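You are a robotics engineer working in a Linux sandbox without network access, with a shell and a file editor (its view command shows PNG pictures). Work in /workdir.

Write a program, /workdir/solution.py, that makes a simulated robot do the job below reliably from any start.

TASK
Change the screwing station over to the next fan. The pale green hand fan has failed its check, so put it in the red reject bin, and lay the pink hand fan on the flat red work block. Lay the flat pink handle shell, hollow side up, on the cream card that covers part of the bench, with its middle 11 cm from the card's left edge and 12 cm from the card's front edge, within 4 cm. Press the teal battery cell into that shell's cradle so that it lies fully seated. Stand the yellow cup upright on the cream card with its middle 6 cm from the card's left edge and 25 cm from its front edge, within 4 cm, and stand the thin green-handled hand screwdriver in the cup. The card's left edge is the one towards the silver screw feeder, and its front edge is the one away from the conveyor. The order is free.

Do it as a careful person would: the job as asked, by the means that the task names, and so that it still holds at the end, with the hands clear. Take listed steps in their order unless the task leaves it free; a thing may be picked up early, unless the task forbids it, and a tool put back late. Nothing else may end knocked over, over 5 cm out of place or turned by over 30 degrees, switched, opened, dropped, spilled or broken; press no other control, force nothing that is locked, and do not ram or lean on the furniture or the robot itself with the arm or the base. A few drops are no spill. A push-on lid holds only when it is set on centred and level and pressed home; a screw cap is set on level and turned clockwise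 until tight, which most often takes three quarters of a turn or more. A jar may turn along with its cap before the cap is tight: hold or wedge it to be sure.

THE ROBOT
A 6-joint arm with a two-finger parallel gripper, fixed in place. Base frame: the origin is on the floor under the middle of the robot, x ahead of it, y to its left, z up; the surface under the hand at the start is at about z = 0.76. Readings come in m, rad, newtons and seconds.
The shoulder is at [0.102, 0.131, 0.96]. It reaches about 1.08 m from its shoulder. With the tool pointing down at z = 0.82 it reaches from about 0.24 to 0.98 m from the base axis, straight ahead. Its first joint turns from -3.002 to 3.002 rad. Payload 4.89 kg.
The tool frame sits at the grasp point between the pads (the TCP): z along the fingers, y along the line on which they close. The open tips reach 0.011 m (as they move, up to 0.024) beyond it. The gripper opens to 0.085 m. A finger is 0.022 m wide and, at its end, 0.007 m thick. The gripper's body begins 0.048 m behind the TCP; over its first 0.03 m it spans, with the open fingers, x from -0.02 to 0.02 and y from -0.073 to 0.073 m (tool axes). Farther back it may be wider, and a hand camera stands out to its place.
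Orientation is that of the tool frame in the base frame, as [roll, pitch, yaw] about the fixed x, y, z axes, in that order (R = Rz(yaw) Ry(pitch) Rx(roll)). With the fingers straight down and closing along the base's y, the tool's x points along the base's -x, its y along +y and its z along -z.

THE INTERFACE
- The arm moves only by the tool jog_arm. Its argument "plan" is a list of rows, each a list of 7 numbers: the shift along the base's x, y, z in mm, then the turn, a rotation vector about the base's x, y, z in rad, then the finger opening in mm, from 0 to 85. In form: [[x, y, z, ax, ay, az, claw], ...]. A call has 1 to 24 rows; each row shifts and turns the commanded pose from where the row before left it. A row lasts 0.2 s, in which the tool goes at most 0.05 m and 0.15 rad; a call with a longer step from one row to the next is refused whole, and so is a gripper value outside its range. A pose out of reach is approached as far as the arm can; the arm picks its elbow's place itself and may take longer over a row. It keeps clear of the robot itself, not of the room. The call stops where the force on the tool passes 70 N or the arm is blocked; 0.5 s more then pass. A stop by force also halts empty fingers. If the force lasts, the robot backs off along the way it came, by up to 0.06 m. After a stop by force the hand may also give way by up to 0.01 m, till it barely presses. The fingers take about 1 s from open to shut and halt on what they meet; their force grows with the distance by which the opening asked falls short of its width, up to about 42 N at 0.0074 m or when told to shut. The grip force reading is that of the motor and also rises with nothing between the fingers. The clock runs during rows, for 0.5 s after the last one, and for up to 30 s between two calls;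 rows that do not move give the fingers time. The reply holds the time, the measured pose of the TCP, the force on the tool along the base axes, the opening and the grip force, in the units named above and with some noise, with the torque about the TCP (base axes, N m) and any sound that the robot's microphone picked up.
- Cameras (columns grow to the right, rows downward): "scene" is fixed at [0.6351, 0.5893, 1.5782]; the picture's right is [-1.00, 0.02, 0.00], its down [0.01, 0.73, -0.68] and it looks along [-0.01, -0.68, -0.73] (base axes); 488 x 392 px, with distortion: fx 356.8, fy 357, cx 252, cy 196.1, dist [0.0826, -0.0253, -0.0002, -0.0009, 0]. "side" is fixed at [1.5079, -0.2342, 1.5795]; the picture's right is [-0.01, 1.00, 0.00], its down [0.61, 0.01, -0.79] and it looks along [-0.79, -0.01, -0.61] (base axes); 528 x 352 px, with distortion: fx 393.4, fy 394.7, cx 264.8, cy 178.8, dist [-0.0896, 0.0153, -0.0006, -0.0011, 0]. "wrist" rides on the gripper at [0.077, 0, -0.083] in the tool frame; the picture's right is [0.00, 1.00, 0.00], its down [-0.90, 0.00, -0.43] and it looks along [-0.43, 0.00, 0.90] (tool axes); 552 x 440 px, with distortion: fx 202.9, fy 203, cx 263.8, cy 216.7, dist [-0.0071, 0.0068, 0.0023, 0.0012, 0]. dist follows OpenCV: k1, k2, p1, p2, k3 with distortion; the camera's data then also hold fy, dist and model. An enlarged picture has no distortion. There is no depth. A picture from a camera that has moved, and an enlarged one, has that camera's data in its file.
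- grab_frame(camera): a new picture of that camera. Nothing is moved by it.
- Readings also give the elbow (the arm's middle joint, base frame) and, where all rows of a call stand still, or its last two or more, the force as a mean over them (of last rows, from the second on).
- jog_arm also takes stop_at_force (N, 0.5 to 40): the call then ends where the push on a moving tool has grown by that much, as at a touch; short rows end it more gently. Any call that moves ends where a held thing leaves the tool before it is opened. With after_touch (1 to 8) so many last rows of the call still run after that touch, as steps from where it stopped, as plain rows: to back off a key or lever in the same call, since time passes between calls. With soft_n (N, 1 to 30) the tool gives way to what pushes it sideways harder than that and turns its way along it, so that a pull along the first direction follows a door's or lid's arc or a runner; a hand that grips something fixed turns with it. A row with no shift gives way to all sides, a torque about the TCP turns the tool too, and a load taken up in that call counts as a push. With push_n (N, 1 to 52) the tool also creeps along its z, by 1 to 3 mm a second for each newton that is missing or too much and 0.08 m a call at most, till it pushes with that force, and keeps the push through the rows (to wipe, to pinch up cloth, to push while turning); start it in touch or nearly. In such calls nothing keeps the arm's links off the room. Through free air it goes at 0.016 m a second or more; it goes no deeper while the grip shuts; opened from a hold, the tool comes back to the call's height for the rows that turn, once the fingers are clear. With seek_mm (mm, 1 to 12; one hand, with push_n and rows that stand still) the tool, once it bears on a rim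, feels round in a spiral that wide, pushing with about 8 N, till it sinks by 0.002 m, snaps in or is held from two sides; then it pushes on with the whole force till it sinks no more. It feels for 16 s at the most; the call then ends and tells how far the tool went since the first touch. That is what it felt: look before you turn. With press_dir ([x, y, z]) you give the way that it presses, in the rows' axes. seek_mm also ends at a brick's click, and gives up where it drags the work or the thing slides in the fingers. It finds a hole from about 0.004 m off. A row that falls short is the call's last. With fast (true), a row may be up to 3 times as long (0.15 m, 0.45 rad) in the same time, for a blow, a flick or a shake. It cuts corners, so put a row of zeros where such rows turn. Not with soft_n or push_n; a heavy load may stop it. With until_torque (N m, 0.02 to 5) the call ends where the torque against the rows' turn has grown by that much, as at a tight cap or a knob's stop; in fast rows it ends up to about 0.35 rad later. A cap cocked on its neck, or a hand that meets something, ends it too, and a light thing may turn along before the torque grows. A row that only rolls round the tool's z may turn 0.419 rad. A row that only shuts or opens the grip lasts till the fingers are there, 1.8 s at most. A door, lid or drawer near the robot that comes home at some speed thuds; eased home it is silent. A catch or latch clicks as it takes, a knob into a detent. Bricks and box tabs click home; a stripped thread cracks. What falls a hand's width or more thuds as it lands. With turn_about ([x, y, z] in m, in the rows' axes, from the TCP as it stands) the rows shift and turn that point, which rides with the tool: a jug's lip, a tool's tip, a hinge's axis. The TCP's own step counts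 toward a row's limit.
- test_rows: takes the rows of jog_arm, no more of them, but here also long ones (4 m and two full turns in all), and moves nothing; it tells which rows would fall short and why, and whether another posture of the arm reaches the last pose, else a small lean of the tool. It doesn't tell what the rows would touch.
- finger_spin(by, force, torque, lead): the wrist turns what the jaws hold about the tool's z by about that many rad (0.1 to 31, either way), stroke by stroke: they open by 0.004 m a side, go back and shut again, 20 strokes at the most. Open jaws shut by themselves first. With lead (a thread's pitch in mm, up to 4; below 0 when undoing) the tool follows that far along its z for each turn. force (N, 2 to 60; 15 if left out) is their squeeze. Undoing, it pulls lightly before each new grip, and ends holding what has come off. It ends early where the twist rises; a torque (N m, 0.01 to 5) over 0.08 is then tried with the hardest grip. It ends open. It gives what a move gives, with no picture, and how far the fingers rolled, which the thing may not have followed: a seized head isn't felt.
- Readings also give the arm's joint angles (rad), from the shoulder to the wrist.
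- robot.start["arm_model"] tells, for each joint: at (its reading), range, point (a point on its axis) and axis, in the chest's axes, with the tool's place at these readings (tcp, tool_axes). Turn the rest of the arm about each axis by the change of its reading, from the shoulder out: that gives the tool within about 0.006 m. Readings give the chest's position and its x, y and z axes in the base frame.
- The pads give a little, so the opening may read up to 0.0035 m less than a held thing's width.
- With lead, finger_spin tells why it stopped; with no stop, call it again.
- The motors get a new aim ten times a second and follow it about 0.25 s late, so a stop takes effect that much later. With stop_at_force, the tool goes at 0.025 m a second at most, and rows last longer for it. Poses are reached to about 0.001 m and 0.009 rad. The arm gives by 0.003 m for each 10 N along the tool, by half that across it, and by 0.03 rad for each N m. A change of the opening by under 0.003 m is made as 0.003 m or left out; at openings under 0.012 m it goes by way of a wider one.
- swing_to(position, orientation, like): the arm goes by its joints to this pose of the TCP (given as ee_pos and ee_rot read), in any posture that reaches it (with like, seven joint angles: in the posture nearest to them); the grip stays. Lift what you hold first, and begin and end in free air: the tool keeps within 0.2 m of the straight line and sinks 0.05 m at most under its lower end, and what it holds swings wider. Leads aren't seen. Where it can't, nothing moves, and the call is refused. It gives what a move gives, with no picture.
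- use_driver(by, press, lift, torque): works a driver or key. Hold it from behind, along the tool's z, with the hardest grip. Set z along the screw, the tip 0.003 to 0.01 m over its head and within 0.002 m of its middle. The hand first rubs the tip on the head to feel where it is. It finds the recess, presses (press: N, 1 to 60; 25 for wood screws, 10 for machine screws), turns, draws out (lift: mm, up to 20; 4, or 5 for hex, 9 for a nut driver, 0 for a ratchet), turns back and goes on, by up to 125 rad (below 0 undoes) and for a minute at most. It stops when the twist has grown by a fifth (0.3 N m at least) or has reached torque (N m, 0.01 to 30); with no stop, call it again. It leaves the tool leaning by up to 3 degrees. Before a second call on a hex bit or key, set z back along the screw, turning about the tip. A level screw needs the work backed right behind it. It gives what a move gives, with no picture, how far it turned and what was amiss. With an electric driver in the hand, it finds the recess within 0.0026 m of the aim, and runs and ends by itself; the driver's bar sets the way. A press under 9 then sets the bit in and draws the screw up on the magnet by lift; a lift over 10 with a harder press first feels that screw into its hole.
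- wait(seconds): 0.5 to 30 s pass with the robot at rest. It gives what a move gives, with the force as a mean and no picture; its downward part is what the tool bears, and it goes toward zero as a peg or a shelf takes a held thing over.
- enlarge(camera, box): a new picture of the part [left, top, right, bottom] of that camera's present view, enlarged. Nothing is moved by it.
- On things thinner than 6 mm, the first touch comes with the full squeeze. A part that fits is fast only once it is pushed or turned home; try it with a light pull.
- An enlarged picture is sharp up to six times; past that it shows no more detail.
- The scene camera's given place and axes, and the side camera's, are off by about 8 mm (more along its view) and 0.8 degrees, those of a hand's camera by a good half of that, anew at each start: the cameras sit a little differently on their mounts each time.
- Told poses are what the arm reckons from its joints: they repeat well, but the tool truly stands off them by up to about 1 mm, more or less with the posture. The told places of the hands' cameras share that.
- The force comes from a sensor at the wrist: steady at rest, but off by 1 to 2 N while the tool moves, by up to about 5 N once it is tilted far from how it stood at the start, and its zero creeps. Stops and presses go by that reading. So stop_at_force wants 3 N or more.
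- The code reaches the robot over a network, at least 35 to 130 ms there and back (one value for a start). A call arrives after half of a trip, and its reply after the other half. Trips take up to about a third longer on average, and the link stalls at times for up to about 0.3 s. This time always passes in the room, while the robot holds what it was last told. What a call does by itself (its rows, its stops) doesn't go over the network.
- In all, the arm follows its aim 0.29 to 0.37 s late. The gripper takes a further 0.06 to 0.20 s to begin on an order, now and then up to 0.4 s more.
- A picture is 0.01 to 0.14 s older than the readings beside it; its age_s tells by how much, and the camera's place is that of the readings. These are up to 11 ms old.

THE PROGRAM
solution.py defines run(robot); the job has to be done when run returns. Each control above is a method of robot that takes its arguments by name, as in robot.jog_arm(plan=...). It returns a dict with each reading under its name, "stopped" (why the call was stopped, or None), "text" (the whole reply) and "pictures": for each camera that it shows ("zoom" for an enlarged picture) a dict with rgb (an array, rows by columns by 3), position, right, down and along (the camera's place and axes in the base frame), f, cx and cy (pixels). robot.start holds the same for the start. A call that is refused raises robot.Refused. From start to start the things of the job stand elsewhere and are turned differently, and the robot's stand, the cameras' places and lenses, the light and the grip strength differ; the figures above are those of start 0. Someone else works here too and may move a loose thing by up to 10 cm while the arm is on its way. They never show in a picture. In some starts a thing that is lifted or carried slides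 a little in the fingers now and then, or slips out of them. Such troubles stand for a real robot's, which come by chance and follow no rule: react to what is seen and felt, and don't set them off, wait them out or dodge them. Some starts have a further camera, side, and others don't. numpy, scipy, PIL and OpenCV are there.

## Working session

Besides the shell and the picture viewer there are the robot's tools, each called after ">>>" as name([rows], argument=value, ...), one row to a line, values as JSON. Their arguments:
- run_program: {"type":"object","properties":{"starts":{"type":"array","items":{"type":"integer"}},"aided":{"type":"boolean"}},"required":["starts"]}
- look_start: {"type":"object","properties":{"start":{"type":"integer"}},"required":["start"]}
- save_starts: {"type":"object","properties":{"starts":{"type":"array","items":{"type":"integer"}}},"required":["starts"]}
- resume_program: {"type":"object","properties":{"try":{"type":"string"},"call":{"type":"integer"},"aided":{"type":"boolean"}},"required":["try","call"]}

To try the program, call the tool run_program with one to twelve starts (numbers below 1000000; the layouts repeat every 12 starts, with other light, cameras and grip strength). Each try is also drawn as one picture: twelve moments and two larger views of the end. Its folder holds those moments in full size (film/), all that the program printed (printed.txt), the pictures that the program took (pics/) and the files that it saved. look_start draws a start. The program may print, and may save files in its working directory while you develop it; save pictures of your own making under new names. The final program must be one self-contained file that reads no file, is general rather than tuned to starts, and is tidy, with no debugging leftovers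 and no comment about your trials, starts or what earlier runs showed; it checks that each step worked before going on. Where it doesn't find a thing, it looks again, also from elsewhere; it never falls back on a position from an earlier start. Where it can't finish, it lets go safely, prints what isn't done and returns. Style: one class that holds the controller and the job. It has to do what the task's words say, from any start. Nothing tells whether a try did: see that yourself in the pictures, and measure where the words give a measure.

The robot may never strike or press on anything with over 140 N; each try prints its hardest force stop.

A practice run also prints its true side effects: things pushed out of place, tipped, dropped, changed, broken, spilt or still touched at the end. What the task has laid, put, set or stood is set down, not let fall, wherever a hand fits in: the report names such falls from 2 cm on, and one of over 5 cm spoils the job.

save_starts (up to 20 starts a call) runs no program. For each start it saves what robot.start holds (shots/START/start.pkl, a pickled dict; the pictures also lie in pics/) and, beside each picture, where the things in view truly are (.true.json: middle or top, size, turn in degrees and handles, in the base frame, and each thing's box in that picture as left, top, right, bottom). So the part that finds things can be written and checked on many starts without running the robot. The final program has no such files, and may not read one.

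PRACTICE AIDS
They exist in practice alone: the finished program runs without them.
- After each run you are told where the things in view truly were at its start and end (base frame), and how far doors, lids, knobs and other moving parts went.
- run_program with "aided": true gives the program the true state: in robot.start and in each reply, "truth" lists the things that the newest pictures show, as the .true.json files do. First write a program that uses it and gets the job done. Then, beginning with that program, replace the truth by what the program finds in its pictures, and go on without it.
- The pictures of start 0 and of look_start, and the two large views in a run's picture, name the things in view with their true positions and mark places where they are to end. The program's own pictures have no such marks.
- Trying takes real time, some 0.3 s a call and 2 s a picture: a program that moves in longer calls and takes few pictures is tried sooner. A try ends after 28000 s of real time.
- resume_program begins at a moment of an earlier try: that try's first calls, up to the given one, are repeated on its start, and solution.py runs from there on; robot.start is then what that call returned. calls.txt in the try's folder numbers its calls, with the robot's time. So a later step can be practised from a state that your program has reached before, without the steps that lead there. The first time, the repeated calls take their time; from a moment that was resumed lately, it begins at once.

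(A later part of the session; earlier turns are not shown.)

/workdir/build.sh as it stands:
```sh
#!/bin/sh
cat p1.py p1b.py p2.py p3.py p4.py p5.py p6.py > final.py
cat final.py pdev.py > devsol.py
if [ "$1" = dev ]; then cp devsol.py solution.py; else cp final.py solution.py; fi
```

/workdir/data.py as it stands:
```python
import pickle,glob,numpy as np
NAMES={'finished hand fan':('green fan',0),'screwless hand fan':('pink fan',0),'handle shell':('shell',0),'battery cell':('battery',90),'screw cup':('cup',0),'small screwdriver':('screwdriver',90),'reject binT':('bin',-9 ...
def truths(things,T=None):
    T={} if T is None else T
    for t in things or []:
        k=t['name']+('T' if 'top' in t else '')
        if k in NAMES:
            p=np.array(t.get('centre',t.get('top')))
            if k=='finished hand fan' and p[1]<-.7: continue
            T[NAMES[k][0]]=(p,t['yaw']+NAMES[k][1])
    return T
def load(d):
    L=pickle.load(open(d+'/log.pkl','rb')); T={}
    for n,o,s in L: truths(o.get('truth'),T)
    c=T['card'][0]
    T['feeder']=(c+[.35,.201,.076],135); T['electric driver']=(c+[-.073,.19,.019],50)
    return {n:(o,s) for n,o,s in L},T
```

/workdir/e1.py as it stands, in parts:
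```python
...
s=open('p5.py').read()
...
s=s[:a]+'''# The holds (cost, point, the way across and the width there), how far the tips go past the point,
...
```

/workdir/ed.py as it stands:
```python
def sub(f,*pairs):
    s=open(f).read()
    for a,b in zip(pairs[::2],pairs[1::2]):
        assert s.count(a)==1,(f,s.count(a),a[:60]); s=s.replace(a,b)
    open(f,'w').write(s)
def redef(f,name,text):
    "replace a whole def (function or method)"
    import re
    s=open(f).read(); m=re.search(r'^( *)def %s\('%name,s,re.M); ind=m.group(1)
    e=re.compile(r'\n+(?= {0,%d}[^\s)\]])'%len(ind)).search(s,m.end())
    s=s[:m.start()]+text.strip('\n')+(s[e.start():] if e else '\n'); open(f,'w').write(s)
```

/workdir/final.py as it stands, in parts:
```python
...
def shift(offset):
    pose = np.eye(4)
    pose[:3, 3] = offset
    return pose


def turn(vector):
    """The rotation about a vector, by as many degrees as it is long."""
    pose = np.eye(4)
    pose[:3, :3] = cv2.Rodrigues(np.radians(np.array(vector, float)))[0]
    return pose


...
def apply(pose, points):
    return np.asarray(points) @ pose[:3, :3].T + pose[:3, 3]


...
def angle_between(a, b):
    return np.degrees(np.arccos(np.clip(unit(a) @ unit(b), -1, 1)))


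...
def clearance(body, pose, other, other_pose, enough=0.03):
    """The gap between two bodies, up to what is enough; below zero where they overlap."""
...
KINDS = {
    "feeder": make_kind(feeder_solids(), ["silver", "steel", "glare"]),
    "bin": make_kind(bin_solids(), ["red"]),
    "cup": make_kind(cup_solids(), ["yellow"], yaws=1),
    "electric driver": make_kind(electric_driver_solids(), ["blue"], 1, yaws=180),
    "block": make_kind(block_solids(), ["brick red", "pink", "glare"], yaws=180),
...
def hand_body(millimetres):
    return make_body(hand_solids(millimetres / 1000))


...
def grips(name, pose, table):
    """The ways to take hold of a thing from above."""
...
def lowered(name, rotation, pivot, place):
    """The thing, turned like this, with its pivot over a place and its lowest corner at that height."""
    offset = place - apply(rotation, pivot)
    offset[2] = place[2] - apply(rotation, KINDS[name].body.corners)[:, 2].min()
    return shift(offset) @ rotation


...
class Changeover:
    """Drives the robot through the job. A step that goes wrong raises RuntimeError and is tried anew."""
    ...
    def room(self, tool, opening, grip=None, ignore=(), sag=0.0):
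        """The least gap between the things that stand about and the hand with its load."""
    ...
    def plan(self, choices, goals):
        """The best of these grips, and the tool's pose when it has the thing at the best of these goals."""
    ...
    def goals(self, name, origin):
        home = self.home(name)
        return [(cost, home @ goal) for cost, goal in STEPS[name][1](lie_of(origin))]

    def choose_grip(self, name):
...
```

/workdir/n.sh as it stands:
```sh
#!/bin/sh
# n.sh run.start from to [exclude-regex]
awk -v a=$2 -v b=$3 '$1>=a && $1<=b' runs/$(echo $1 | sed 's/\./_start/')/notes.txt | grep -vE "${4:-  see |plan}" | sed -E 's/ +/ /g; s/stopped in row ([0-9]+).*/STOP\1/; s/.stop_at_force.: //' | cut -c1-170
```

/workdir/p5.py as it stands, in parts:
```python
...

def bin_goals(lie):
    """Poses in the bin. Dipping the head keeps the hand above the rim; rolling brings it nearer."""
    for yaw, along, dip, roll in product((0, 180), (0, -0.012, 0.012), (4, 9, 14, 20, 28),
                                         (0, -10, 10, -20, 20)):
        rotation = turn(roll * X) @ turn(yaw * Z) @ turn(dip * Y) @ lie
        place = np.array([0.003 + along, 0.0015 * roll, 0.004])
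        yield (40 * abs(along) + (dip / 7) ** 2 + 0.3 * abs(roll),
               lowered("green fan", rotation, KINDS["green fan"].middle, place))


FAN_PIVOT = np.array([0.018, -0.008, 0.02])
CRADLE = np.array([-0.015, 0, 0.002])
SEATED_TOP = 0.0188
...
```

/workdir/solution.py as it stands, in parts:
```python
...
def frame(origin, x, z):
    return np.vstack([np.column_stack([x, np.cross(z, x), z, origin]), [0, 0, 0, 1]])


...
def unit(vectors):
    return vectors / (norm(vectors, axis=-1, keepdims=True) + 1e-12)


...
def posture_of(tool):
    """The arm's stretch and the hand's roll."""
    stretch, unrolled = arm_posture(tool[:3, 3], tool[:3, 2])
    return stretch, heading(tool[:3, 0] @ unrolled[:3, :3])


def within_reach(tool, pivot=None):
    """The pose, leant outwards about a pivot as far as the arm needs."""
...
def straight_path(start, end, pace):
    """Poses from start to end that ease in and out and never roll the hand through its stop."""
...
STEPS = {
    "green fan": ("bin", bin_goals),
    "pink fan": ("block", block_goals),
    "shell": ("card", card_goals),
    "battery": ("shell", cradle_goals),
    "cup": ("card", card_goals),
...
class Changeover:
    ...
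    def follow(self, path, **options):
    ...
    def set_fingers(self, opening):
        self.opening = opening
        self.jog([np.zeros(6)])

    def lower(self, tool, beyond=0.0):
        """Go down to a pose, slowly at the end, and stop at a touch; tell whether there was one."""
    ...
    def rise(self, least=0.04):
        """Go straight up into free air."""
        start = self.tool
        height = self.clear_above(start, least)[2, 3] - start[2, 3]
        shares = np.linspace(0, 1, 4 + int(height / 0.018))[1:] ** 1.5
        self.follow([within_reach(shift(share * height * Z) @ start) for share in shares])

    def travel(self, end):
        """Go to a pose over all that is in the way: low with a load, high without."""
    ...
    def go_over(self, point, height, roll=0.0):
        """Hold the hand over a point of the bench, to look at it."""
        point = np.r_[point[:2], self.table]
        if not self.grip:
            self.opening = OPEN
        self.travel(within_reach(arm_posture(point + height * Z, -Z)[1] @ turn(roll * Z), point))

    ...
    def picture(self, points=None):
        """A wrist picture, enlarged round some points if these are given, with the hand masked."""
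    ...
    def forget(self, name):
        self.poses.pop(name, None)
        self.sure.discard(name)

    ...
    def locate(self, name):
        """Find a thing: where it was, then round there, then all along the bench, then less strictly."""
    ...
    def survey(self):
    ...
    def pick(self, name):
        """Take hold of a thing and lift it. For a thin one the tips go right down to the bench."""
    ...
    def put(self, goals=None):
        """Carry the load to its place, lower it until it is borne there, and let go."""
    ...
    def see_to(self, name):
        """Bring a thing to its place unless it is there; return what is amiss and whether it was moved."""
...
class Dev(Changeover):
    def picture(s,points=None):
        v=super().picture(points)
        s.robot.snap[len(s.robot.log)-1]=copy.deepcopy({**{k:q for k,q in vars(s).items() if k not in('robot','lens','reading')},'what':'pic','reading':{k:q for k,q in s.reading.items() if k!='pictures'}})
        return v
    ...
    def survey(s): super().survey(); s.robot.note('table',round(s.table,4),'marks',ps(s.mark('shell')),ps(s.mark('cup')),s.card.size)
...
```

```bash
cd /workdir && ./n.sh 014.83 86 96 "  see |still|locate|plan" | cut -c1-150; echo ...;  ./n.sh 014.83 117 135 "  see |still|locate|plan" | cut -c1-150; echo == 80; ./n.sh 014.80 84 92 "  see |still|locate|plan" | cut -c1-150; echo ...; ./n.sh 014.80 115 124 "  see |still|locate|plan" | cut -c1-150
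```

```text
 86 175.0 jog 1 [0.5096, -0.1474, 0.8153] F [-0.2, 0.1, 0.2] g 54.0 0.0544 0.1 
 88 177.3 jog 7 {4.5} [0.51, -0.1475, 0.7853] F [-0.4, -0.2, 0.4] g 54.0 0.0544 0.0 
 89 179.4 jog 1 [0.5101, -0.1475, 0.7858] F [-0.1, 0.5, 3.4] g 34.0 0.0391 12.8 
 90 181.1 jog 4 [0.5096, -0.1473, 0.8148] F [0.1, 0.4, -0.4] g 34.0 0.034 0.1 STOP4
 90 181.1 TROUBLE the shell slipped out of the fingers
 91 182.8 jog 5 [0.5092, -0.1473, 0.8548] F [-0.2, 0.3, -0.7] g 34.0 0.034 0.0 
 92 185.9 jog 12 [0.5103, -0.1478, 1.0406] F [-0.1, 0.2, -0.1] g 85.0 0.0848 0.0 
 94 188.5 jog 7 [0.5083, -0.1466, 0.9187] F [0.0, 0.2, 0.4] g 85.0 0.0848 0.0 
 95 188.5 SEE shell True (0.5090 -0.1479 0.7606 y95.6 p-0 t0) 0.96 d0.8
 95 188.5 is_done shell False
 95 188.5 pick shell
 96 192.9 jog 12 [0.5092, -0.1486, 0.855] F [0.1, 0.2, 0.1] g 85.0 0.0848 0.0 
...
118 230.0 jog 7 {4.5} [0.6314, -0.1544, 0.788] F [0.4, 0.3, 0.4] g 32.0 0.0319 0.0 
119 231.3 jog 1 [0.6314, -0.1544, 0.788] F [0.1, 0.7, 0.6] g 8.0 0.0175 18.6 
120 233.0 jog 5 [0.6312, -0.1544, 0.8293] F [0.0, -0.2, -0.3] g 8.0 0.0175 18.9 
120 233.0 put
121 236.0 jog 19 [0.643, -0.32, 0.8572] F [0.0, 0.1, 0.4] g 8.0 0.0076 0.0 STOP10
121 236.0 TROUBLE the battery slipped out of the fingers
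122 237.7 jog 5 [0.643, -0.3197, 0.8976] F [0.6, 0.5, -0.2] g 8.0 0.0076 0.2 
123 240.4 jog 10 [0.6431, -0.3204, 1.04] F [0.2, 0.3, -0.4] g 85.0 0.0852 0.1 
125 243.5 jog 9 [0.6522, -0.1918, 0.9243] F [0.0, -0.1, 0.3] g 85.0 0.0852 0.0 
126 243.5 SEE battery True (0.6522 -0.1908 0.7606 y-1.4 p-0 t0) 0.97 d1.4
126 243.5 is_done battery False
126 243.5 pick battery
127 247.0 jog 9 [0.6522, -0.1913, 0.8582] F [0.0, -0.1, 0.8] g 85.0 0.0852 0.0 
128 247.0 SEE battery True (0.6515 -0.1897 0.7606 y-1.2 p-0 t0) 0.95 d1.4
129 250.2 jog 4 [0.6518, -0.1899, 0.8292] F [0.1, 0.3, 1.0] g 32.0 0.0324 0.0 
130 251.1 jog 1 [0.6517, -0.1899, 0.8291] F [0.1, 0.2, 0.7] g 32.0 0.0324 0.1 
132 253.7 jog 7 {4.5} [0.6515, -0.1891, 0.7885] F [-0.1, 0.0, 0.1] g 32.0 0.0324 0.0 
133 255.2 jog 1 [0.6515, -0.1891, 0.7886] F [0.1, 0.1, 0.6] g 8.0 0.018 20.6 
134 256.9 jog 5 [0.6511, -0.1889, 0.8389] F [0.5, -0.1, -1.1] g 8.0 0.018 20.3 
134 256.9 put
135 262.3 jog 23 [0.6545, -0.4975, 0.8629] F [-0.1, 0.7, -0.4] g 8.0 0.018 20.0 
== 80
 84 172.2 jog 7 {4.5} [0.4069, -0.1532, 0.7844] F [-0.5, -0.1, 0.2] g 54.0 0.054 0.0 
 85 174.3 jog 1 [0.407, -0.1531, 0.786] F [-1.5, -0.9, 6.8] g 34.0 0.0388 15.8 
 86 175.8 jog 4 [0.4064, -0.1527, 0.8146] F [-0.6, 0.6, -0.4] g 34.0 0.0388 14.6 
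 86 175.8 put
 87 177.8 jog 19 [0.4522, -0.2147, 0.8321] F [0.1, -0.2, 0.8] g 34.0 0.034 0.1 STOP7
 87 177.8 TROUBLE the shell slipped out of the fingers
 88 179.5 jog 5 [0.4518, -0.2142, 0.8724] F [-0.4, 0.3, 0.5] g 34.0 0.034 0.1 
 89 182.0 jog 9 [0.4528, -0.2149, 1.0401] F [0.1, -0.2, 0.2] g 85.0 0.0851 0.0 
 91 184.9 jog 8 [0.4257, -0.1761, 0.9188] F [-0.2, -0.4, 0.6] g 85.0 0.0851 0.2 
 92 184.9 SEE shell True (0.4257 -0.1773 0.7605 y104.0 p-0 t0) 0.95 d1.6
 92 184.9 is_done shell False
 92 184.9 pick shell
...
115 224.2 jog 7 {4.5} [0.5622, -0.155, 0.7883] F [-0.1, -0.3, 0.6] g 32.0 0.0319 0.0 
116 225.7 jog 1 [0.5622, -0.155, 0.7883] F [0.1, 0.2, 0.6] g 8.0 0.0177 33.0 
117 227.4 jog 5 [0.5617, -0.1546, 0.8284] F [0.3, 0.0, -0.3] g 8.0 0.0177 33.0 
117 227.4 put
118 230.4 jog 20 [0.5994, -0.3608, 0.8536] F [0.5, -0.3, 0.6] g 8.0 0.0084 0.2 STOP12
118 230.4 TROUBLE the battery slipped out of the fingers
119 232.1 jog 5 [0.5994, -0.3612, 0.8934] F [0.0, -0.1, -0.8] g 8.0 0.0084 0.1 
120 234.4 jog 8 [0.5988, -0.3608, 1.0406] F [0.8, -0.1, 0.2] g 85.0 0.0851 0.0 
122 237.0 jog 7 [0.6486, -0.3652, 0.924] F [0.0, 0.2, 1.4] g 85.0 0.0851 0.0 
123 237.0 SEE battery True (0.6473 -0.3654 0.7605 y164.6 p-0 t0) 0.97 d0.6
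123 237.0 is_done battery False
123 237.0 pick battery
124 240.2 jog 8 [0.6476, -0.3657, 0.8585] F [0.3, 0.6, 0.7] g 85.0 0.0851 0.0 
```

```bash
cd /workdir && cat fake.py | cut -c1-220; cat > tb.py <<'EOF'
from final import *
import time
J=Changeover.__new__(Changeover)
J.table=.76; J.grip=None
J.reading={'ee_pos':[.82,-.22,.96],'ee_rot':[np.pi,0,np.pi]}
for r in (0.8,1.0,1.04,1.07,1.10):
    out=[]
    for yaw in range(0,360,30):
        J.poses={'block':shift([.848,-.212,.76])@turn(48*Z),'green fan':shift([.847,-.213,.79])@turn(-135*Z),'bin':shift([r*np.cos(.2),r*np.sin(.2),.76])@turn((yaw+11)*Z),'cup':shift([.72,-.1,.76])}
        try:
            g=J.choose_grip('green fan'); t=J.plan([g],J.goals('green fan',g.origin))[1]
            f=t@g.held
            out.append('%d/%d/%d'%(angle_between(t[:3,2],-Z),angle_between(f[:3,2],Z),1000*J.room(t,g.wide,None,{'green fan'})))
        except RuntimeError: out.append('--')
    print(r,*out,flush=True)
EOF
export OMP_NUM_THREADS=1; timeout 560 python3 tb.py
```

```text
"smoke test: ideal arm, flat-shaded pictures"
from devsol import *
import json,glob,sys
from data import truths
COL={'feeder':(140,145,162),'bin':(150,40,45),'cup':(200,170,50),'electric driver':(30,130,170),'block':(180,100,85),'green fan':(170,210,200),'pink fan':(220,180,195),'battery':(30,150,150),'screwdriver':(30,140,90),'sh
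class Fake:
    class Refused(Exception): pass
    def __init__(s,n):
        s.start=o=pickle.load(open(f'shots/{n}/start.pkl','rb')); T={}
        for f in glob.glob(f'shots/{n}/pics/*.true.json'):
            j=json.load(open(f)); truths(j if isinstance(j,list) else j['things'],T)
        c=T['card'][0]; T['feeder']=(c+[.35,.201,.076],135); T['electric driver']=(c+[-.073,.19,.019],50); T.setdefault('block',(c+[.233,.375,0],-132))
        s.P={k:shift([*T[k][0][:2],.79 if k=='green fan' else .76])@turn(T[k][1]*Z)@KINDS[k].rests[k=='pink fan'] for k in KINDS}
        s.B=shift([*c[:2],.76])@turn(-45*Z); s.tool=shift(o['ee_pos']); s.tool[:3,:3]=Rotation.from_euler('xyz',o['ee_rot']).as_matrix(); s.w=.085; s.held=None; s.t=0; s.job=None
    def jog_arm(s,plan,stop_at_force=None,push_n=None):
        stop=None; assert 1<=len(plan)<=24
        for r in plan:
            assert norm(r[:3])<=50 and norm(r[3:6])<=.15 and 0<=r[6]<=85,r
            t=s.tool.copy(); t[:3,3]+=np.array(r[:3])/1000; t[:3,:3]=Rotation.from_rotvec(r[3:6]).as_matrix()@t[:3,:3]; s.tool=t; s.t+=.2; w=r[6]/1000
            if s.held and w>s.w: 
                k=s.held[0]; s.held=None
                if k=='green fan': s.P[k]=shift([*s.P[k][:2,3],.764])@turn(heading(s.P[k][:3,0])*Z)@KINDS[k].rests[1]
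                if k=='screwdriver': s.P[k]=s.P[k]@about(np.array([.0775,0,.0045]),-8*Y)
            if not s.held:
                for k in HOLDS:
                    if w<HOLDS[k][0][0][3]<s.w and min(norm(apply(s.P[k],[h[1] for h in HOLDS[k][0]])-t[:3,3],axis=1))<.025: s.held=(k,inv(t)@s.P[k]); w=HOLDS[k][0][0][3]
                s.w=w
            if s.held:
                k=s.held[0]; s.P[k]=t@s.held[1]; gap=apply(s.P[k],KINDS[k].body.corners)[:,2].min()-.76-{'green fan':.004,'pink fan':.03,'battery':.002,'screwdriver':.004}.get(k,0)
            else: gap=t[2,3]-tip_length(s.w)-.76-.02*(s.w<.01 and norm((t-s.P['battery'])[:2,3])<.02)
            for o in s.P:
                if not(s.held and o==s.held[0]) and not stop_at_force and norm(r[:2])>3:
                    c=min([clearance(hand_body(round(1000*s.w)),t,KINDS[o].body,s.P[o])]+([clearance(KINDS[k].body,s.P[k],KINDS[o].body,s.P[o])] if s.held else []))
                    if c<.012: print('CLOSE',o,s.held and s.held[0],round(c,3),t[:3,3].round(3))
            if stop_at_force and gap<0: stop='stopped: force'; s.tool[2,3]-=gap; break
        return dict(time_s=s.t,ee_pos=s.tool[:3,3].round(4).tolist(),ee_rot=Rotation.from_matrix(s.tool[:3,:3]).as_euler('xyz').tolist(),wrist_force=[0,0,0],ft_torque=[0,0,0],grip_width=s.w,grip_force=0,stopped=stop)
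    def enlarge(s,camera,box): return {'pictures':{'zoom':s.draw(box)}}
    def grab_frame(s,camera): return {'pictures':{'wrist':s.draw([0,0,552,440])}}
    def draw(s,b):
        k=min(552/(b[2]-b[0]),440/(b[3]-b[1])); c=s.tool@CAMERA
        p=dict(rgb=np.zeros((440,552,3),np.uint8),position=c[:3,3],right=c[:3,0],down=c[:3,1],along=c[:3,2],f=203*k,cx=276+(264-(b[0]+b[2])/2)*k,cy=220+(217-(b[1]+b[3])/2)*k)
        v=make_view(p); im=p['rgb']; im[:]=(60,78,80)
        def flat(x,y,col):
            X_,Y_=np.linspace(*x,6),np.linspace(*y,14)
            im[silhouette(v,[q for i in range(5) for j in range(13) for q in [apply(s.B,box(X_[i:i+2],Y_[j:j+2],[0]))] if apply(v.inverse,q)[:,2].min()>.01])]=col
        flat((-.55,-.2),(-1,1.4),(40,40,42)); flat((.26,.45),(-1,1.4),(25,90,60)); flat((-.2,.23),(-.36,.22),(190,190,190))
        for k in sorted(s.P,key=lambda k:(bool(s.held) and k==s.held[0],['block','bin','shell','battery','electric driver','feeder','cup','screwdriver','green fan','pink fan'].index(k))):
            if k=='screwdriver': im[silhouette(v,placed(s.P[k],KINDS[k].body.solids))]=150
            im[silhouette(v,placed(s.P[k],KINDS[k].shown))]=COL[k]
        im[silhouette(v,placed(s.tool,hand_solids(s.w)[:-1]))]=25
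        return p
if __name__=='__main__':
    for n in sys.argv[1].split(','):
        p=run(Fake(n),False); open('o%s.txt'%n,'w').write('\n'.join(p.lines)); print(n,p.lines[-1],[l for l in p.lines if 'marks' in l])
0.8 4/4/4 4/4/4 4/4/4 4/4/4 4/4/4 4/4/4 4/4/4 4/4/4 4/4/4 4/4/4 4/4/4 4/4/4
1.0 19/9/5 19/9/5 6/4/5 -- 6/4/5 4/4/5 4/4/4 19/9/5 6/4/3 -- 6/4/5 1/9/7
1.04 6/4/5 6/4/5 14/13/5 -- 14/13/3 6/4/5 6/4/3 6/4/5 11/10/2 -- 14/13/3 6/4/3
1.07 16/4/3 16/4/3 -- -- -- 16/4/3 6/4/5 16/4/3 -- -- -- 16/4/3
1.1 26/4/1 23/13/0 -- -- -- 26/4/1 16/4/3 26/4/1 -- -- -- --
```

```bash
cd /workdir && cat > tb2.py <<'EOF'
from final import *
# bin frame: long axis x; robot towards -y.  For each pose: how near the robot is the wrist, and how high is the handle
B=KINDS['bin'].body; F=KINDS['green fan']
gs=[g for g in grips('green fan',np.eye(4),-1) if abs(g.held[1,1]-1)<.01]
res=[]
rng=np.random.default_rng(0)
for i in range(120000):
    yaw=rng.choice([0,10,20,30,40]); dip=rng.choice([4,9,14,20,28,36]); roll=rng.choice([0,10,20,30,40]); off=rng.choice(np.arange(-.03,.031,.005)); k=rng.integers(len(gs)); g=gs[k]
    P=lowered('green fan',turn(roll*X)@turn(yaw*Z)@turn(dip*Y),F.middle,np.array([.003,off,.004]))
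    if abs(apply(P,F.body.corners)[:,1]).max()>.066: continue
    T=P@inv(g.held)
    if abs(T[0,2])>.3: continue
    c=clearance(hand_body(38),T,B,np.eye(4))
    if c<.002: continue
    w=T[:3,3]-.242*T[:3,2]
    res.append((P[2,3]-.027,w[1],yaw,dip,roll,off,k,c,apply(P,[.045,0,.02])[2]-.029))
res=np.array(res)
for h in (.005,.01,.015,.02,.025,.03,.04,.05,.06):
    for m in (0,40):
        q=res[(res[:,0]+.02<h+.005)&(res[:,2]<=m)]
        if len(q): print(h,m,q[q[:,1].argmin()].round(3).tolist())
EOF
export OMP_NUM_THREADS=1; timeout 560 python3 tb2.py
```

```text
0.01 0 [-0.008, 0.0, 0.0, 4.0, 0.0, 0.0, 2.0, 0.004, 0.007]
0.01 40 [-0.008, -0.003, 10.0, 4.0, 0.0, 0.01, 2.0, 0.004, 0.007]
0.015 0 [-0.005, -0.026, 0.0, 4.0, 10.0, 0.02, 10.0, 0.004, 0.01]
0.015 40 [-0.005, -0.026, 0.0, 4.0, 10.0, 0.02, 10.0, 0.004, 0.01]
0.02 0 [0.003, -0.032, 0.0, 9.0, 10.0, 0.015, 9.0, 0.005, 0.013]
0.02 40 [0.003, -0.032, 0.0, 9.0, 10.0, 0.015, 9.0, 0.005, 0.013]
0.025 0 [0.003, -0.032, 0.0, 9.0, 10.0, 0.015, 9.0, 0.005, 0.013]
0.025 40 [0.003, -0.032, 0.0, 9.0, 10.0, 0.015, 9.0, 0.005, 0.013]
0.03 0 [0.011, -0.038, 0.0, 14.0, 10.0, 0.01, 9.0, 0.005, 0.017]
0.03 40 [0.011, -0.038, 0.0, 14.0, 10.0, 0.01, 9.0, 0.005, 0.017]
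0.04 0 [0.02, -0.044, 0.0, 20.0, 10.0, 0.005, 8.0, 0.005, 0.022]
0.04 40 [0.018, -0.044, 10.0, 20.0, 10.0, 0.015, 8.0, 0.002, 0.02]
0.05 0 [0.033, -0.051, 0.0, 28.0, 10.0, 0.0, 7.0, 0.005, 0.027]
0.05 40 [0.03, -0.052, 10.0, 28.0, 10.0, 0.01, 7.0, 0.003, 0.026]
0.06 0 [0.036, -0.085, 0.0, 28.0, 20.0, 0.015, 7.0, 0.004, 0.03]
0.06 40 [0.036, -0.085, 0.0, 28.0, 20.0, 0.015, 7.0, 0.004, 0.03]
```

```bash
cd /workdir && cat > px2.py <<'EOF'
def _run(s):
    s.survey()
    b=s.poses['bin'][:3,3]
    if b[0]<.8: mk=lambda lie:[(0,lowered("green fan",turn(yaw*Z)@turn(28*Y)@lie,KINDS["green fan"].middle,np.array([.003,0,.004]))) for yaw in(0,180)]
    elif b[1]>.2: mk=lambda lie:[(abs(r)*-.1,lowered("green fan",turn(r*X)@turn(yaw*Z)@turn(40*Y)@lie,(.089,0,.02),np.array([.003+.06*np.cos(np.radians(yaw)),.001*r,.004]))) for yaw in(0,180) for r in(-25,0,25)]
    else: mk=lambda lie:[(0,turn(yaw*Z)@lowered("green fan",turn(53*Y)@lie,(.089,0,.02),np.array([.034,0,.004]))) for yaw in(90,-90)]
    STEPS['green fan']=('bin',mk)
    s.locate('green fan'); s.pick('green fan'); s.put(); s.go_over(b,.3); s.picture()
Dev.run=_run
EOF
./build.sh dev && cat px2.py >> solution.py
```

```text
(no output)
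```

>>> run_program(starts=[72,75,73], aided=true)

```text
start 72: the program ran to its end; ended at 91 s after 43 calls; force stops 0; side effects: none; picture: runs/015_start72/film.png
truly, at the start (base frame, m): finished hand fan middle [0.847, -0.214, 0.81], turned -135.0 degrees; reject bin top [0.786, 0.142, 0.764], turned 58.0 degrees; screwless hand fan middle [0.685, -0.485, 0.784], turned -57.0 degrees; red work block top [0.848, -0.212, 0.79], turned -135.0 degrees; handle shell middle [0.528, -0.206, 0.766], turned -42.0 degrees; cream card cover top [0.615, -0.587, 0.76], turned -135.0 degrees; battery cell middle [0.601, -0.194, 0.769], turned 43.0 degrees; handle shell top [0.517, -0.196, 0.762], turned -42.0 degrees; screw cup middle [0.678, -0.032, 0.81], turned 28.0 degrees; small screwdriver middle [0.68, -0.242, 0.764], turned -136.0 degrees; screw cup top [0.678, -0.032, 0.764], turned 28.0 degrees; electric screwdriver middle [0.542, -0.397, 0.779], turned -130.0 degrees; driver bit middle [0.631, -0.292, 0.777], turned to -0.0 degrees (shut 0.0, open 360.0); start lever middle [0.563, -0.417, 0.779], turned to -0.0 degrees (shut 0.0, open 6.0)
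truly, at the end (base frame, m): finished hand fan middle [0.832, 0.118, 0.788], turned 152.0 degrees; reject bin top [0.786, 0.142, 0.764], turned 58.0 degrees; screwless hand fan middle [0.685, -0.485, 0.784], turned -57.0 degrees; red work block top [0.849, -0.212, 0.79], turned -135.0 degrees; handle shell middle [0.528, -0.206, 0.766], turned -42.0 degrees; cream card cover top [0.615, -0.587, 0.76], turned -135.0 degrees; battery cell middle [0.601, -0.194, 0.769], turned 43.0 degrees; handle shell top [0.517, -0.196, 0.762], turned -42.0 degrees; screw cup middle [0.678, -0.032, 0.81], turned 28.0 degrees; small screwdriver middle [0.68, -0.242, 0.764], turned -136.0 degrees; screw cup top [0.678, -0.032, 0.764], turned 28.0 degrees; reject bin middle [0.786, 0.142, 0.822], turned 58.0 degrees; trim strip middle [0.841, 0.112, 0.806], turned 152.0 degrees; fan head middle [0.754, 0.16, 0.794], turned to 0.0 degrees (shut 0.0, open 80.0); broken strip middle [0.801, 0.144, 0.765], turned -172.0 degrees; broken strip middle [0.762, 0.149, 0.765], turned 83.0 degrees
truly, parts that move: driver bit turns from 0 (shut) to 360 (open) degrees: -0 at the start, -0 to -0 on the way, -0 at the end; start lever turns from 0 (shut) to 6 (open) degrees: -0 at the start, -0 to -0 on the way, -0 at the end; fan head turns from 0 (shut) to 80 (open) degrees: 40 at the start, 0 to 40 on the way, 0 at the end; fan impeller turns from 0 (shut) to 360 (open) degrees: -0 at the start, -3.8 to -0 on the way, -3.8 at the end; feeder switch turns from -12 (shut) to 12 (open) degrees: 12 at the start, 12 to 12 on the way, 12 at the end; rail brush turns from -30 (shut) to 30 (open) degrees: -0 at the start, -0 to -0 on the way, -0 at the end; feeder drum turns from 0 (shut) to 360 (open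) degrees: -0 at the start, -0 to -0 on the way, -0 at the end; fan button slides from 0 (shut) to 1 (open) mm: -0 at the start, -0 to -0 on the way, -0 at the end

start 75: the program ran to its end; ended at 101 s after 45 calls; force stops 0; side effects: none; picture: runs/015_start75/film.png
truly, at the start (base frame, m): finished hand fan middle [0.812, -0.178, 0.81], turned -135.0 degrees; reject bin top [0.877, 0.218, 0.764], turned -164.0 degrees; screwless hand fan middle [0.65, -0.449, 0.784], turned -57.0 degrees; red work block top [0.813, -0.177, 0.79], turned -135.0 degrees; handle shell middle [0.473, -0.234, 0.766], turned -87.0 degrees; cream card cover top [0.58, -0.551, 0.76], turned -135.0 degrees; battery cell middle [0.565, -0.159, 0.769], turned 43.0 degrees; handle shell top [0.472, -0.219, 0.762], turned -87.0 degrees; screw cup middle [0.678, -0.06, 0.81], turned 114.0 degrees; small screwdriver middle [0.645, -0.207, 0.764], turned -136.0 degrees; screw cup top [0.678, -0.06, 0.764], turned 114.0 degrees; reject bin middle [0.877, 0.218, 0.822], turned -164.0 degrees; trim strip middle [0.819, -0.171, 0.829], turned -135.0 degrees; broken strip middle [0.864, 0.226, 0.765], turned -34.0 degrees
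truly, at the end (base frame, m): finished hand fan middle [0.86, 0.26, 0.788], turned -72.0 degrees; reject bin top [0.877, 0.218, 0.764], turned -164.0 degrees; screwless hand fan middle [0.65, -0.449, 0.784], turned -57.0 degrees; red work block top [0.813, -0.177, 0.79], turned -135.0 degrees; handle shell middle [0.473, -0.234, 0.766], turned -87.0 degrees; battery cell middle [0.565, -0.159, 0.769], turned 43.0 degrees; handle shell top [0.472, -0.219, 0.762], turned -87.0 degrees; screw cup middle [0.678, -0.06, 0.81], turned 114.0 degrees; small screwdriver middle [0.645, -0.207, 0.764], turned -136.0 degrees; screw cup top [0.678, -0.06, 0.764], turned 114.0 degrees; reject bin middle [0.877, 0.218, 0.822], turned -164.0 degrees; trim strip middle [0.857, 0.271, 0.806], turned -72.0 degrees; fan head middle [0.888, 0.176, 0.794], turned to 0.0 degrees (shut 0.0, open 80.0); broken strip middle [0.864, 0.227, 0.765], turned -34.0 degrees; broken strip middle [0.894, 0.195, 0.765], turned -138.0 degrees; charging cable middle [0.88, -0.059, 0.763]
truly, parts that move: fan head turns from 0 (shut) to 80 (open) degrees: 40 at the start, 0 to 40 on the way, 0 at the end; start lever turns from 0 (shut) to 6 (open) degrees: -0 at the start, -0 to -0 on the way, -0 at the end; fan head turns from 0 (shut) to 80 (open) degrees: 40 at the start, 40 to 40 on the way, 40 at the end; fan head turns from 0 (shut) to 80 (open) degrees: 0 at the start, 0 to 0 on the way, 0 at the end; fan impeller turns from 0 (shut) to 360 (open) degrees: -0 at the start, -5.8 to -0 on the way, -5.8 at the end; feeder switch turns from -12 (shut) to 12 (open) degrees: 12 at the start, 12 to 12 on the way, 12 at the end; rail brush turns from -30 (shut) to 30 (open) degrees: -0 at the start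, -0 to -0 on the way, -0 at the end; feeder drum turns from 0 (shut) to 360 (open) degrees: -0 at the start, -0 to -0 on the way, -0 at the end

start 73: the program ran to its end; ended at 117 s after 60 calls; force stops 0; side effects: none; picture: runs/015_start73/film.png
truly, at the start (base frame, m): finished hand fan middle [0.847, -0.214, 0.81], turned -135.0 degrees; reject bin top [0.947, 0.106, 0.764], turned -26.0 degrees; screwless hand fan middle [0.685, -0.485, 0.784], turned -57.0 degrees; red work block top [0.848, -0.212, 0.79], turned -135.0 degrees; handle shell middle [0.451, -0.104, 0.766], turned 44.0 degrees; cream card cover top [0.615, -0.587, 0.76], turned -135.0 degrees; battery cell middle [0.601, -0.194, 0.769], turned 43.0 degrees; handle shell top [0.44, -0.114, 0.762], turned 44.0 degrees; screw cup middle [0.699, -0.043, 0.81], turned -68.0 degrees; small screwdriver middle [0.68, -0.242, 0.764], turned -136.0 degrees; screw cup top [0.699, -0.043, 0.764], turned -68.0 degrees
truly, at the end (base frame, m): finished hand fan middle [0.972, 0.09, 0.864], turned 152.0 degrees; reject bin top [0.947, 0.106, 0.764], turned -26.0 degrees; screwless hand fan middle [0.685, -0.485, 0.784], turned -57.0 degrees; red work block top [0.849, -0.212, 0.79], turned -135.0 degrees; handle shell middle [0.451, -0.104, 0.766], turned 44.0 degrees; cream card cover top [0.615, -0.587, 0.76], turned -135.0 degrees; battery cell middle [0.601, -0.194, 0.769], turned 43.0 degrees; handle shell top [0.44, -0.114, 0.762], turned 44.0 degrees; screw cup middle [0.699, -0.043, 0.81], turned -68.0 degrees; small screwdriver middle [0.68, -0.242, 0.764], turned -136.0 degrees; screw cup top [0.699, -0.043, 0.764], turned -68.0 degrees; trim strip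 middle [0.964, 0.093, 0.884], turned 152.0 degrees; reject bin middle [0.947, 0.106, 0.822], turned -26.0 degrees; fan head middle [0.924, 0.115, 0.794], turned to 0.1 degrees (shut 0.0, open 80.0); broken strip middle [0.95, 0.091, 0.765], turned 104.0 degrees; broken strip middle [0.951, 0.133, 0.765], turned 1.0 degrees
truly, parts that move: fan head turns from 0 (shut) to 80 (open) degrees: 40 at the start, 0 to 40 on the way, 0.1 at the end; start lever turns from 0 (shut) to 6 (open) degrees: -0 at the start, -0 to -0 on the way, -0 at the end; direction switch slides from 0 (shut) to 8 (open) mm: -0 at the start, -0 to -0 on the way, -0 at the end; power switch turns from -28 (shut) to 28 (open) degrees: 28 at the start, 28 to 28 on the way, 28 at the end; driver bit turns from 0 (shut) to 360 (open) degrees: -0 at the start, -0 to -0 on the way, -0 at the end; fan impeller turns from 0 (shut) to 360 (open) degrees: -0 at the start, -0.2 to 0.1 on the way, -0.2 at the end; feeder switch turns from -12 (shut) to 12 (open) degrees: 12 at the start, 12 to 12 on the way, 12 at the end; rail brush turns from -30 (shut) to 30 (open) degrees: -0 at the start, -0 to -0 on the way, -0 at the end
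```

```bash
cd /workdir && for s in 72 75 73; do echo == $s; ./n.sh 015.$s 34 70 "  see |still|locate" | tail -12 | cut -c1-200; done; ls runs/015_start73 runs/015_start73/film | head -30
```

```text
== 72
 36 72.9 plan green fan grip (0.8146 0.1233 1.0191 y148.7 p28 t152) 1.6 put (0.8146 0.1231 0.8596 y148.5 p28 t152) thing (0.8200 0.1198 0.8179 y148.5 p28 t28) 0.0s
 37 75.1 jog 4 [0.8148, 0.1232, 1.0259] F [0.1, 0.0, -0.4] g 12.0 0.024 22.8 
 37 75.1 held green fan [0.813, 0.124, 1.001] 149.0 28 [13.5 -0.3 21. ] 
 38 75.1 load green fan False [ 0. -0. 0.] 0.0 0.90 0.96
 39 83.7 jog 21 {4.5} [0.8142, 0.1229, 0.8598] F [0.1, -0.4, -0.1] g 12.0 0.024 23.1 STOP12
 39 83.7 held green fan [0.813, 0.123, 0.835] 148.0 28 [12.6 -0.5 21.4] 
 39 83.7 let_go
 40 85.0 jog 1 [0.8142, 0.1229, 0.8599] F [0.2, -0.2, 1.1] g 38.0 0.0384 0.1 
 40 85.0 truth green fan [0.832, 0.118, 0.788] 152.0 5 MOVED 51
 41 87.0 jog 6 [0.8141, 0.1228, 0.9296] F [-0.1, -0.3, 0.7] g 38.0 0.0384 0.1 
 42 90.6 jog 14 [0.7869, 0.1406, 1.0604] F [-0.1, -0.5, 0.3] g 85.0 0.0852 0.2 
 43 90.6 end cpu 11
== 75
 38 81.3 jog 4 [0.8709, 0.2282, 1.0529] F [0.7, -0.2, -1.1] g 12.0 0.0241 25.1 
 38 81.3 held green fan [0.871, 0.23, 1.027] -74.0 40 [11.4 -0.1 23.3] 
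 39 81.3 load green fan False [ 0. -0. 0.] 0.0 0.78 0.81
 40 90.8 jog 21 {4.5} [0.8709, 0.2284, 0.8752] F [0.7, 0.2, 0.3] g 12.0 0.0241 24.7 STOP15
 40 90.8 held green fan [0.87, 0.229, 0.849] -75.0 40 [12.3 0.6 23.1] 
 40 90.8 let_go
 41 92.1 jog 1 [0.8708, 0.2283, 0.8752] F [1.1, 0.3, 0.5] g 38.0 0.0384 0.1 
 41 92.1 truth green fan [0.86, 0.26, 0.788] -72.0 4 MOVED 69
 42 94.1 jog 6 [0.8708, 0.2278, 0.9356] F [1.3, 0.2, -0.1] g 38.0 0.0384 0.0 
 43 99.8 jog 24 [0.8685, 0.2165, 1.055] F [-0.4, 0.0, -0.4] g 85.0 0.0853 0.1 
 44 101.3 jog 4 [0.8685, 0.2158, 1.0604] F [0.1, 0.0, -0.7] g 85.0 0.0853 0.1 
 45 101.3 end cpu 14
== 73
 53 98.5 plan green fan grip (0.9619 0.0977 1.0772 y153.8 p53 t127) 1.6 put (0.9623 0.0978 0.8876 y153.8 p53 t127) thing (0.9832 0.0874 0.8525 y153.8 p53 t53) 0.0s
 54 100.8 jog 4 [0.963, 0.0983, 1.0742] F [0.2, -2.6, -3.7] g 12.0 0.0241 24.7 
 54 100.8 held green fan [0.97, 0.095, 1.048] 154.0 55 [16.2 0.1 22. ] 
 55 100.8 load green fan False [0. 0. 0.] 0.0 0.75 0.82
 56 109.6 jog 21 {4.5} [0.9623, 0.0972, 0.8927] F [0.4, -2.6, -1.2] g 12.0 0.0241 24.9 STOP9
 56 109.6 held green fan [0.969, 0.094, 0.867] 153.0 55 [16. 0. 21.4] 
 56 109.6 let_go
 57 111.0 jog 1 [0.9623, 0.0974, 0.8926] F [0.2, -2.0, -1.7] g 38.0 0.0385 0.1 
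 57 111.0 truth green fan [0.972, 0.09, 0.864] 152.0 52 
 58 112.8 jog 5 [0.9621, 0.0975, 0.9324] F [0.2, -2.2, -2.2] g 38.0 0.0385 0.1 
 59 116.6 jog 15 [0.9204, 0.0989, 1.0588] F [0.0, -0.2, -0.4] g 85.0 0.0851 0.1 
 60 116.6 end cpu 17
runs/015_start73:
calls.txt
film
film.png
log.pkl
notes.txt
pics
printed.txt
snap.pkl
solution.py

runs/015_start73/film:
00_0s.png
01_13s.png
02_21s.png
03_33s.png
04_41s.png
05_54s.png
06_59s.png
07_76s.png
08_81s.png
09_97s.png
10_110s.png
11_117s.png
```

View /workdir/runs/015_start73/film.png

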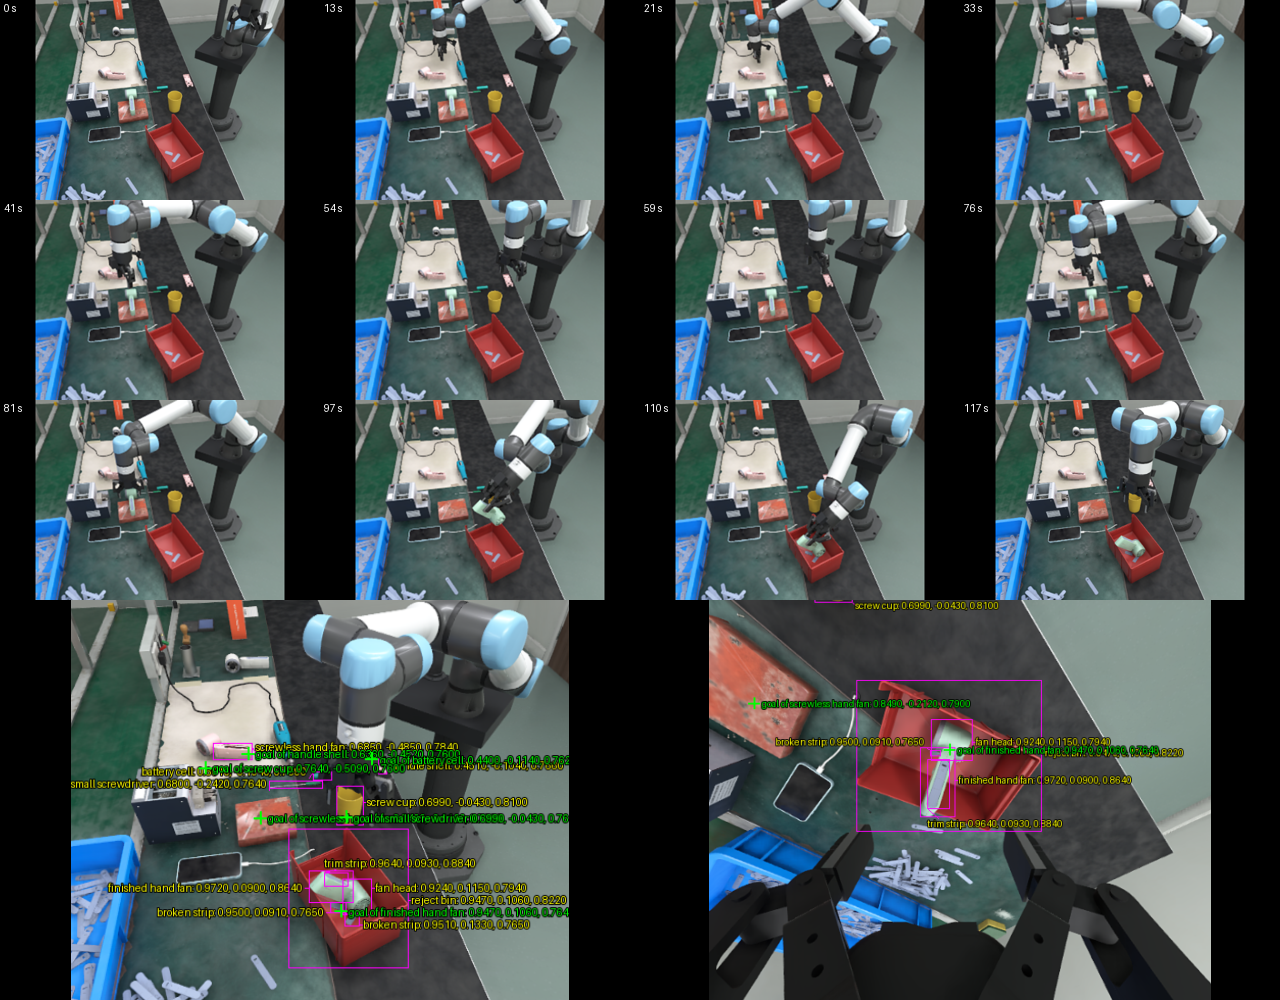

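```bash
cd /workdir && cat > tb2.py <<'EOF'
from final import *
B=KINDS['bin'].body; F=KINDS['green fan']
gs=[g for g in grips('green fan',np.eye(4),-1) if abs(g.held[1,1]-1)<.01]
for dip in (4,9,14,20,28,36):
  for yaws in ((0,),(-25,-15,15,25)):
    res=[]
    for yaw,roll,off,k in product(yaws,range(0,41,5),np.arange(-.02,.036,.005),(0,2,3,7,9,10)):
        g=gs[k]
        P=lowered('green fan',turn(roll*X)@turn(yaw*Z)@turn(dip*Y),F.middle,np.array([.003,off,.004]))
        if abs(apply(P,F.body.corners)[:,1]).max()>.065: continue
        T=P@inv(g.held)
        if abs(T[0,2])>.4: continue
        c=clearance(hand_body(38),T,B,np.eye(4))
        if c<.0035: continue
        w=T[:3,3]-.242*T[:3,2]
        res.append((w[1],P[2,3]-.007,apply(P,[.045,0,.02])[2]-.029,yaw,roll,off,k,c))
    res=np.array(res)
    for q in res[res[:,0].argsort()[:2]]: print(dip,q.round(3).tolist())
EOF
export OMP_NUM_THREADS=1; timeout 560 python3 tb2.py
```

```text
4 [-0.026, 0.015, 0.01, 0.0, 10.0, 0.02, 10.0, 0.004]
4 [-0.013, 0.013, 0.008, 0.0, 5.0, 0.01, 10.0, 0.005]
4 [-0.063, 0.032, 0.019, -25.0, 20.0, 0.01, 10.0, 0.004]
4 [-0.052, 0.032, 0.019, -25.0, 20.0, 0.01, 2.0, 0.005]
9 [-0.045, 0.025, 0.015, 0.0, 15.0, 0.025, 9.0, 0.005]
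9 [-0.045, 0.025, 0.015, 0.0, 15.0, 0.025, 2.0, 0.004]
9 [-0.096, 0.049, 0.028, -25.0, 30.0, 0.015, 9.0, 0.004]
9 [-0.091, 0.049, 0.028, -25.0, 30.0, 0.02, 9.0, 0.004]
14 [-0.052, 0.033, 0.019, 0.0, 15.0, 0.02, 9.0, 0.005]
14 [-0.038, 0.031, 0.017, 0.0, 10.0, 0.01, 9.0, 0.005]
14 [-0.119, 0.06, 0.033, -25.0, 35.0, 0.025, 9.0, 0.004]
14 [-0.108, 0.056, 0.031, -25.0, 30.0, 0.015, 9.0, 0.005]
20 [-0.057, 0.042, 0.024, 0.0, 15.0, 0.015, 7.0, 0.004]
20 [-0.057, 0.042, 0.024, 0.0, 15.0, 0.015, 9.0, 0.004]
20 [-0.131, 0.067, 0.036, -25.0, 35.0, 0.025, 9.0, 0.004]
20 [-0.126, 0.07, 0.038, -25.0, 40.0, 0.02, 7.0, 0.005]
28 [-0.085, 0.056, 0.03, 0.0, 20.0, 0.015, 7.0, 0.004]
28 [-0.065, 0.054, 0.029, 0.0, 15.0, 0.01, 7.0, 0.006]
28 [-0.146, 0.079, 0.041, -25.0, 40.0, 0.02, 7.0, 0.006]
28 [-0.14, 0.077, 0.041, -25.0, 35.0, 0.005, 7.0, 0.005]
36 [-0.097, 0.067, 0.035, 0.0, 20.0, 0.005, 7.0, 0.004]
36 [-0.092, 0.066, 0.034, 0.0, 15.0, -0.015, 7.0, 0.004]
36 [-0.177, 0.086, 0.044, -25.0, 35.0, -0.015, 7.0, 0.004]
36 [-0.172, 0.086, 0.044, -25.0, 35.0, -0.01, 7.0, 0.004]
```

```bash
cd /workdir && python3 - <<'EOF'
from ed import *
redef('p5.py','bin_goals','''
def bin_goals(lie):
    """Poses in the bin. Dipping the head keeps the hand above the rim; leaning reaches a far bin."""
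    leans = [(0, 0, 0), (10, 0, 0.015), (15, 0, 0.022), (20, 25, 0.01), (30, 25, 0.015), (35, 25, 0.025)]
    for (lean, skew, across), side, way, along, dip in product(
            leans, (1, -1), (1, -1), (0, -0.012, 0.012), (4, 9, 14, 20, 28)):
        yaw = side * (way * (90 - skew) - 90)
        rotation = turn(side * lean * X) @ turn(yaw * Z) @ turn(dip * Y) @ lie
        place = np.array([0.003 + along, side * across, 0.004])
        yield (40 * abs(along) + (dip / 7) ** 2 + 0.3 * lean,
               lowered("green fan", rotation, KINDS["green fan"].middle, place))
''')
sub('tb.py','for yaw in range(0,360,30):','for yaw in range(0,181,15):','(0.8,1.0,1.04,1.07,1.10)','(0.97,1.0,1.02,1.04,1.07,1.10)',"angle_between(f[:3,2],Z)","1000*(apply(f,[0,0,.02])[2]-.787)","print(r,*out","print(r,*out,int(time.process_time())")
EOF
./build.sh dev; export OMP_NUM_THREADS=1; timeout 570 python3 tb.py
```

```text
0.97 9/19/5 9/19/5 9/19/5 4/12/4 4/12/4 4/12/4 10/22/4 4/12/4 4/12/4 4/12/4 4/12/4 4/12/4 9/19/5 22
1.0 19/19/5 19/19/5 19/19/5 19/19/5 6/12/5 10/24/5 18/30/5 10/22/4 6/12/5 4/12/5 4/12/5 4/12/4 4/12/4 41
1.02 6/12/3 6/12/3 6/12/3 6/12/5 10/24/5 18/32/4 19/37/6 18/30/5 16/12/3 6/12/5 6/12/3 4/12/5 4/12/5 58
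1.04 6/12/5 6/12/5 6/12/5 16/12/3 18/32/6 28/44/6 28/44/7 25/37/7 18/30/5 16/12/3 6/12/5 6/12/5 6/12/3 72
1.07 16/12/3 16/12/3 16/12/3 18/16/1 27/40/3 31/53/4 37/53/1 31/51/4 27/39/3 18/15/0 16/12/3 16/12/3 6/12/5 85
1.1 26/12/1 26/12/1 23/24/0 -- -- -- -- -- -- 29/17/1 26/12/1 16/12/3 16/12/3 95
```

```bash
cd /workdir && cat > px3.py <<'EOF'
def _run(s):
    s.survey(); s.locate('bin')
    B=s.poses['bin']; c=B[:3,3]; out=unit(c*[1,1,0])
    side=-np.sign(B[:3,1]@out)
    G=frame(np.r_[1.04*out[:2],c[2]],np.cross(-side*out,Z),Z)
    L=min((frame([0,side*.0715,.125],k*X,-Z) for k in(1,-1)),key=lambda l:abs(posture_of(B@l)[1]))
    s.opening=.03; t=within_reach(B@L); s.travel(within_reach(shift(.06*Z)@t)); s.lower(t); s.set_fingers(0.)
    s.follow(straight_path(s.tool,within_reach(G@L),.01)); s.set_fingers(.03); s.forget('bin'); s.rise(.1)
    s.locate('bin'); print(s.see_to('green fan'))
Dev.run=_run
EOF
./build.sh dev && cat px3.py >> solution.py
```

```text
(no output)
```

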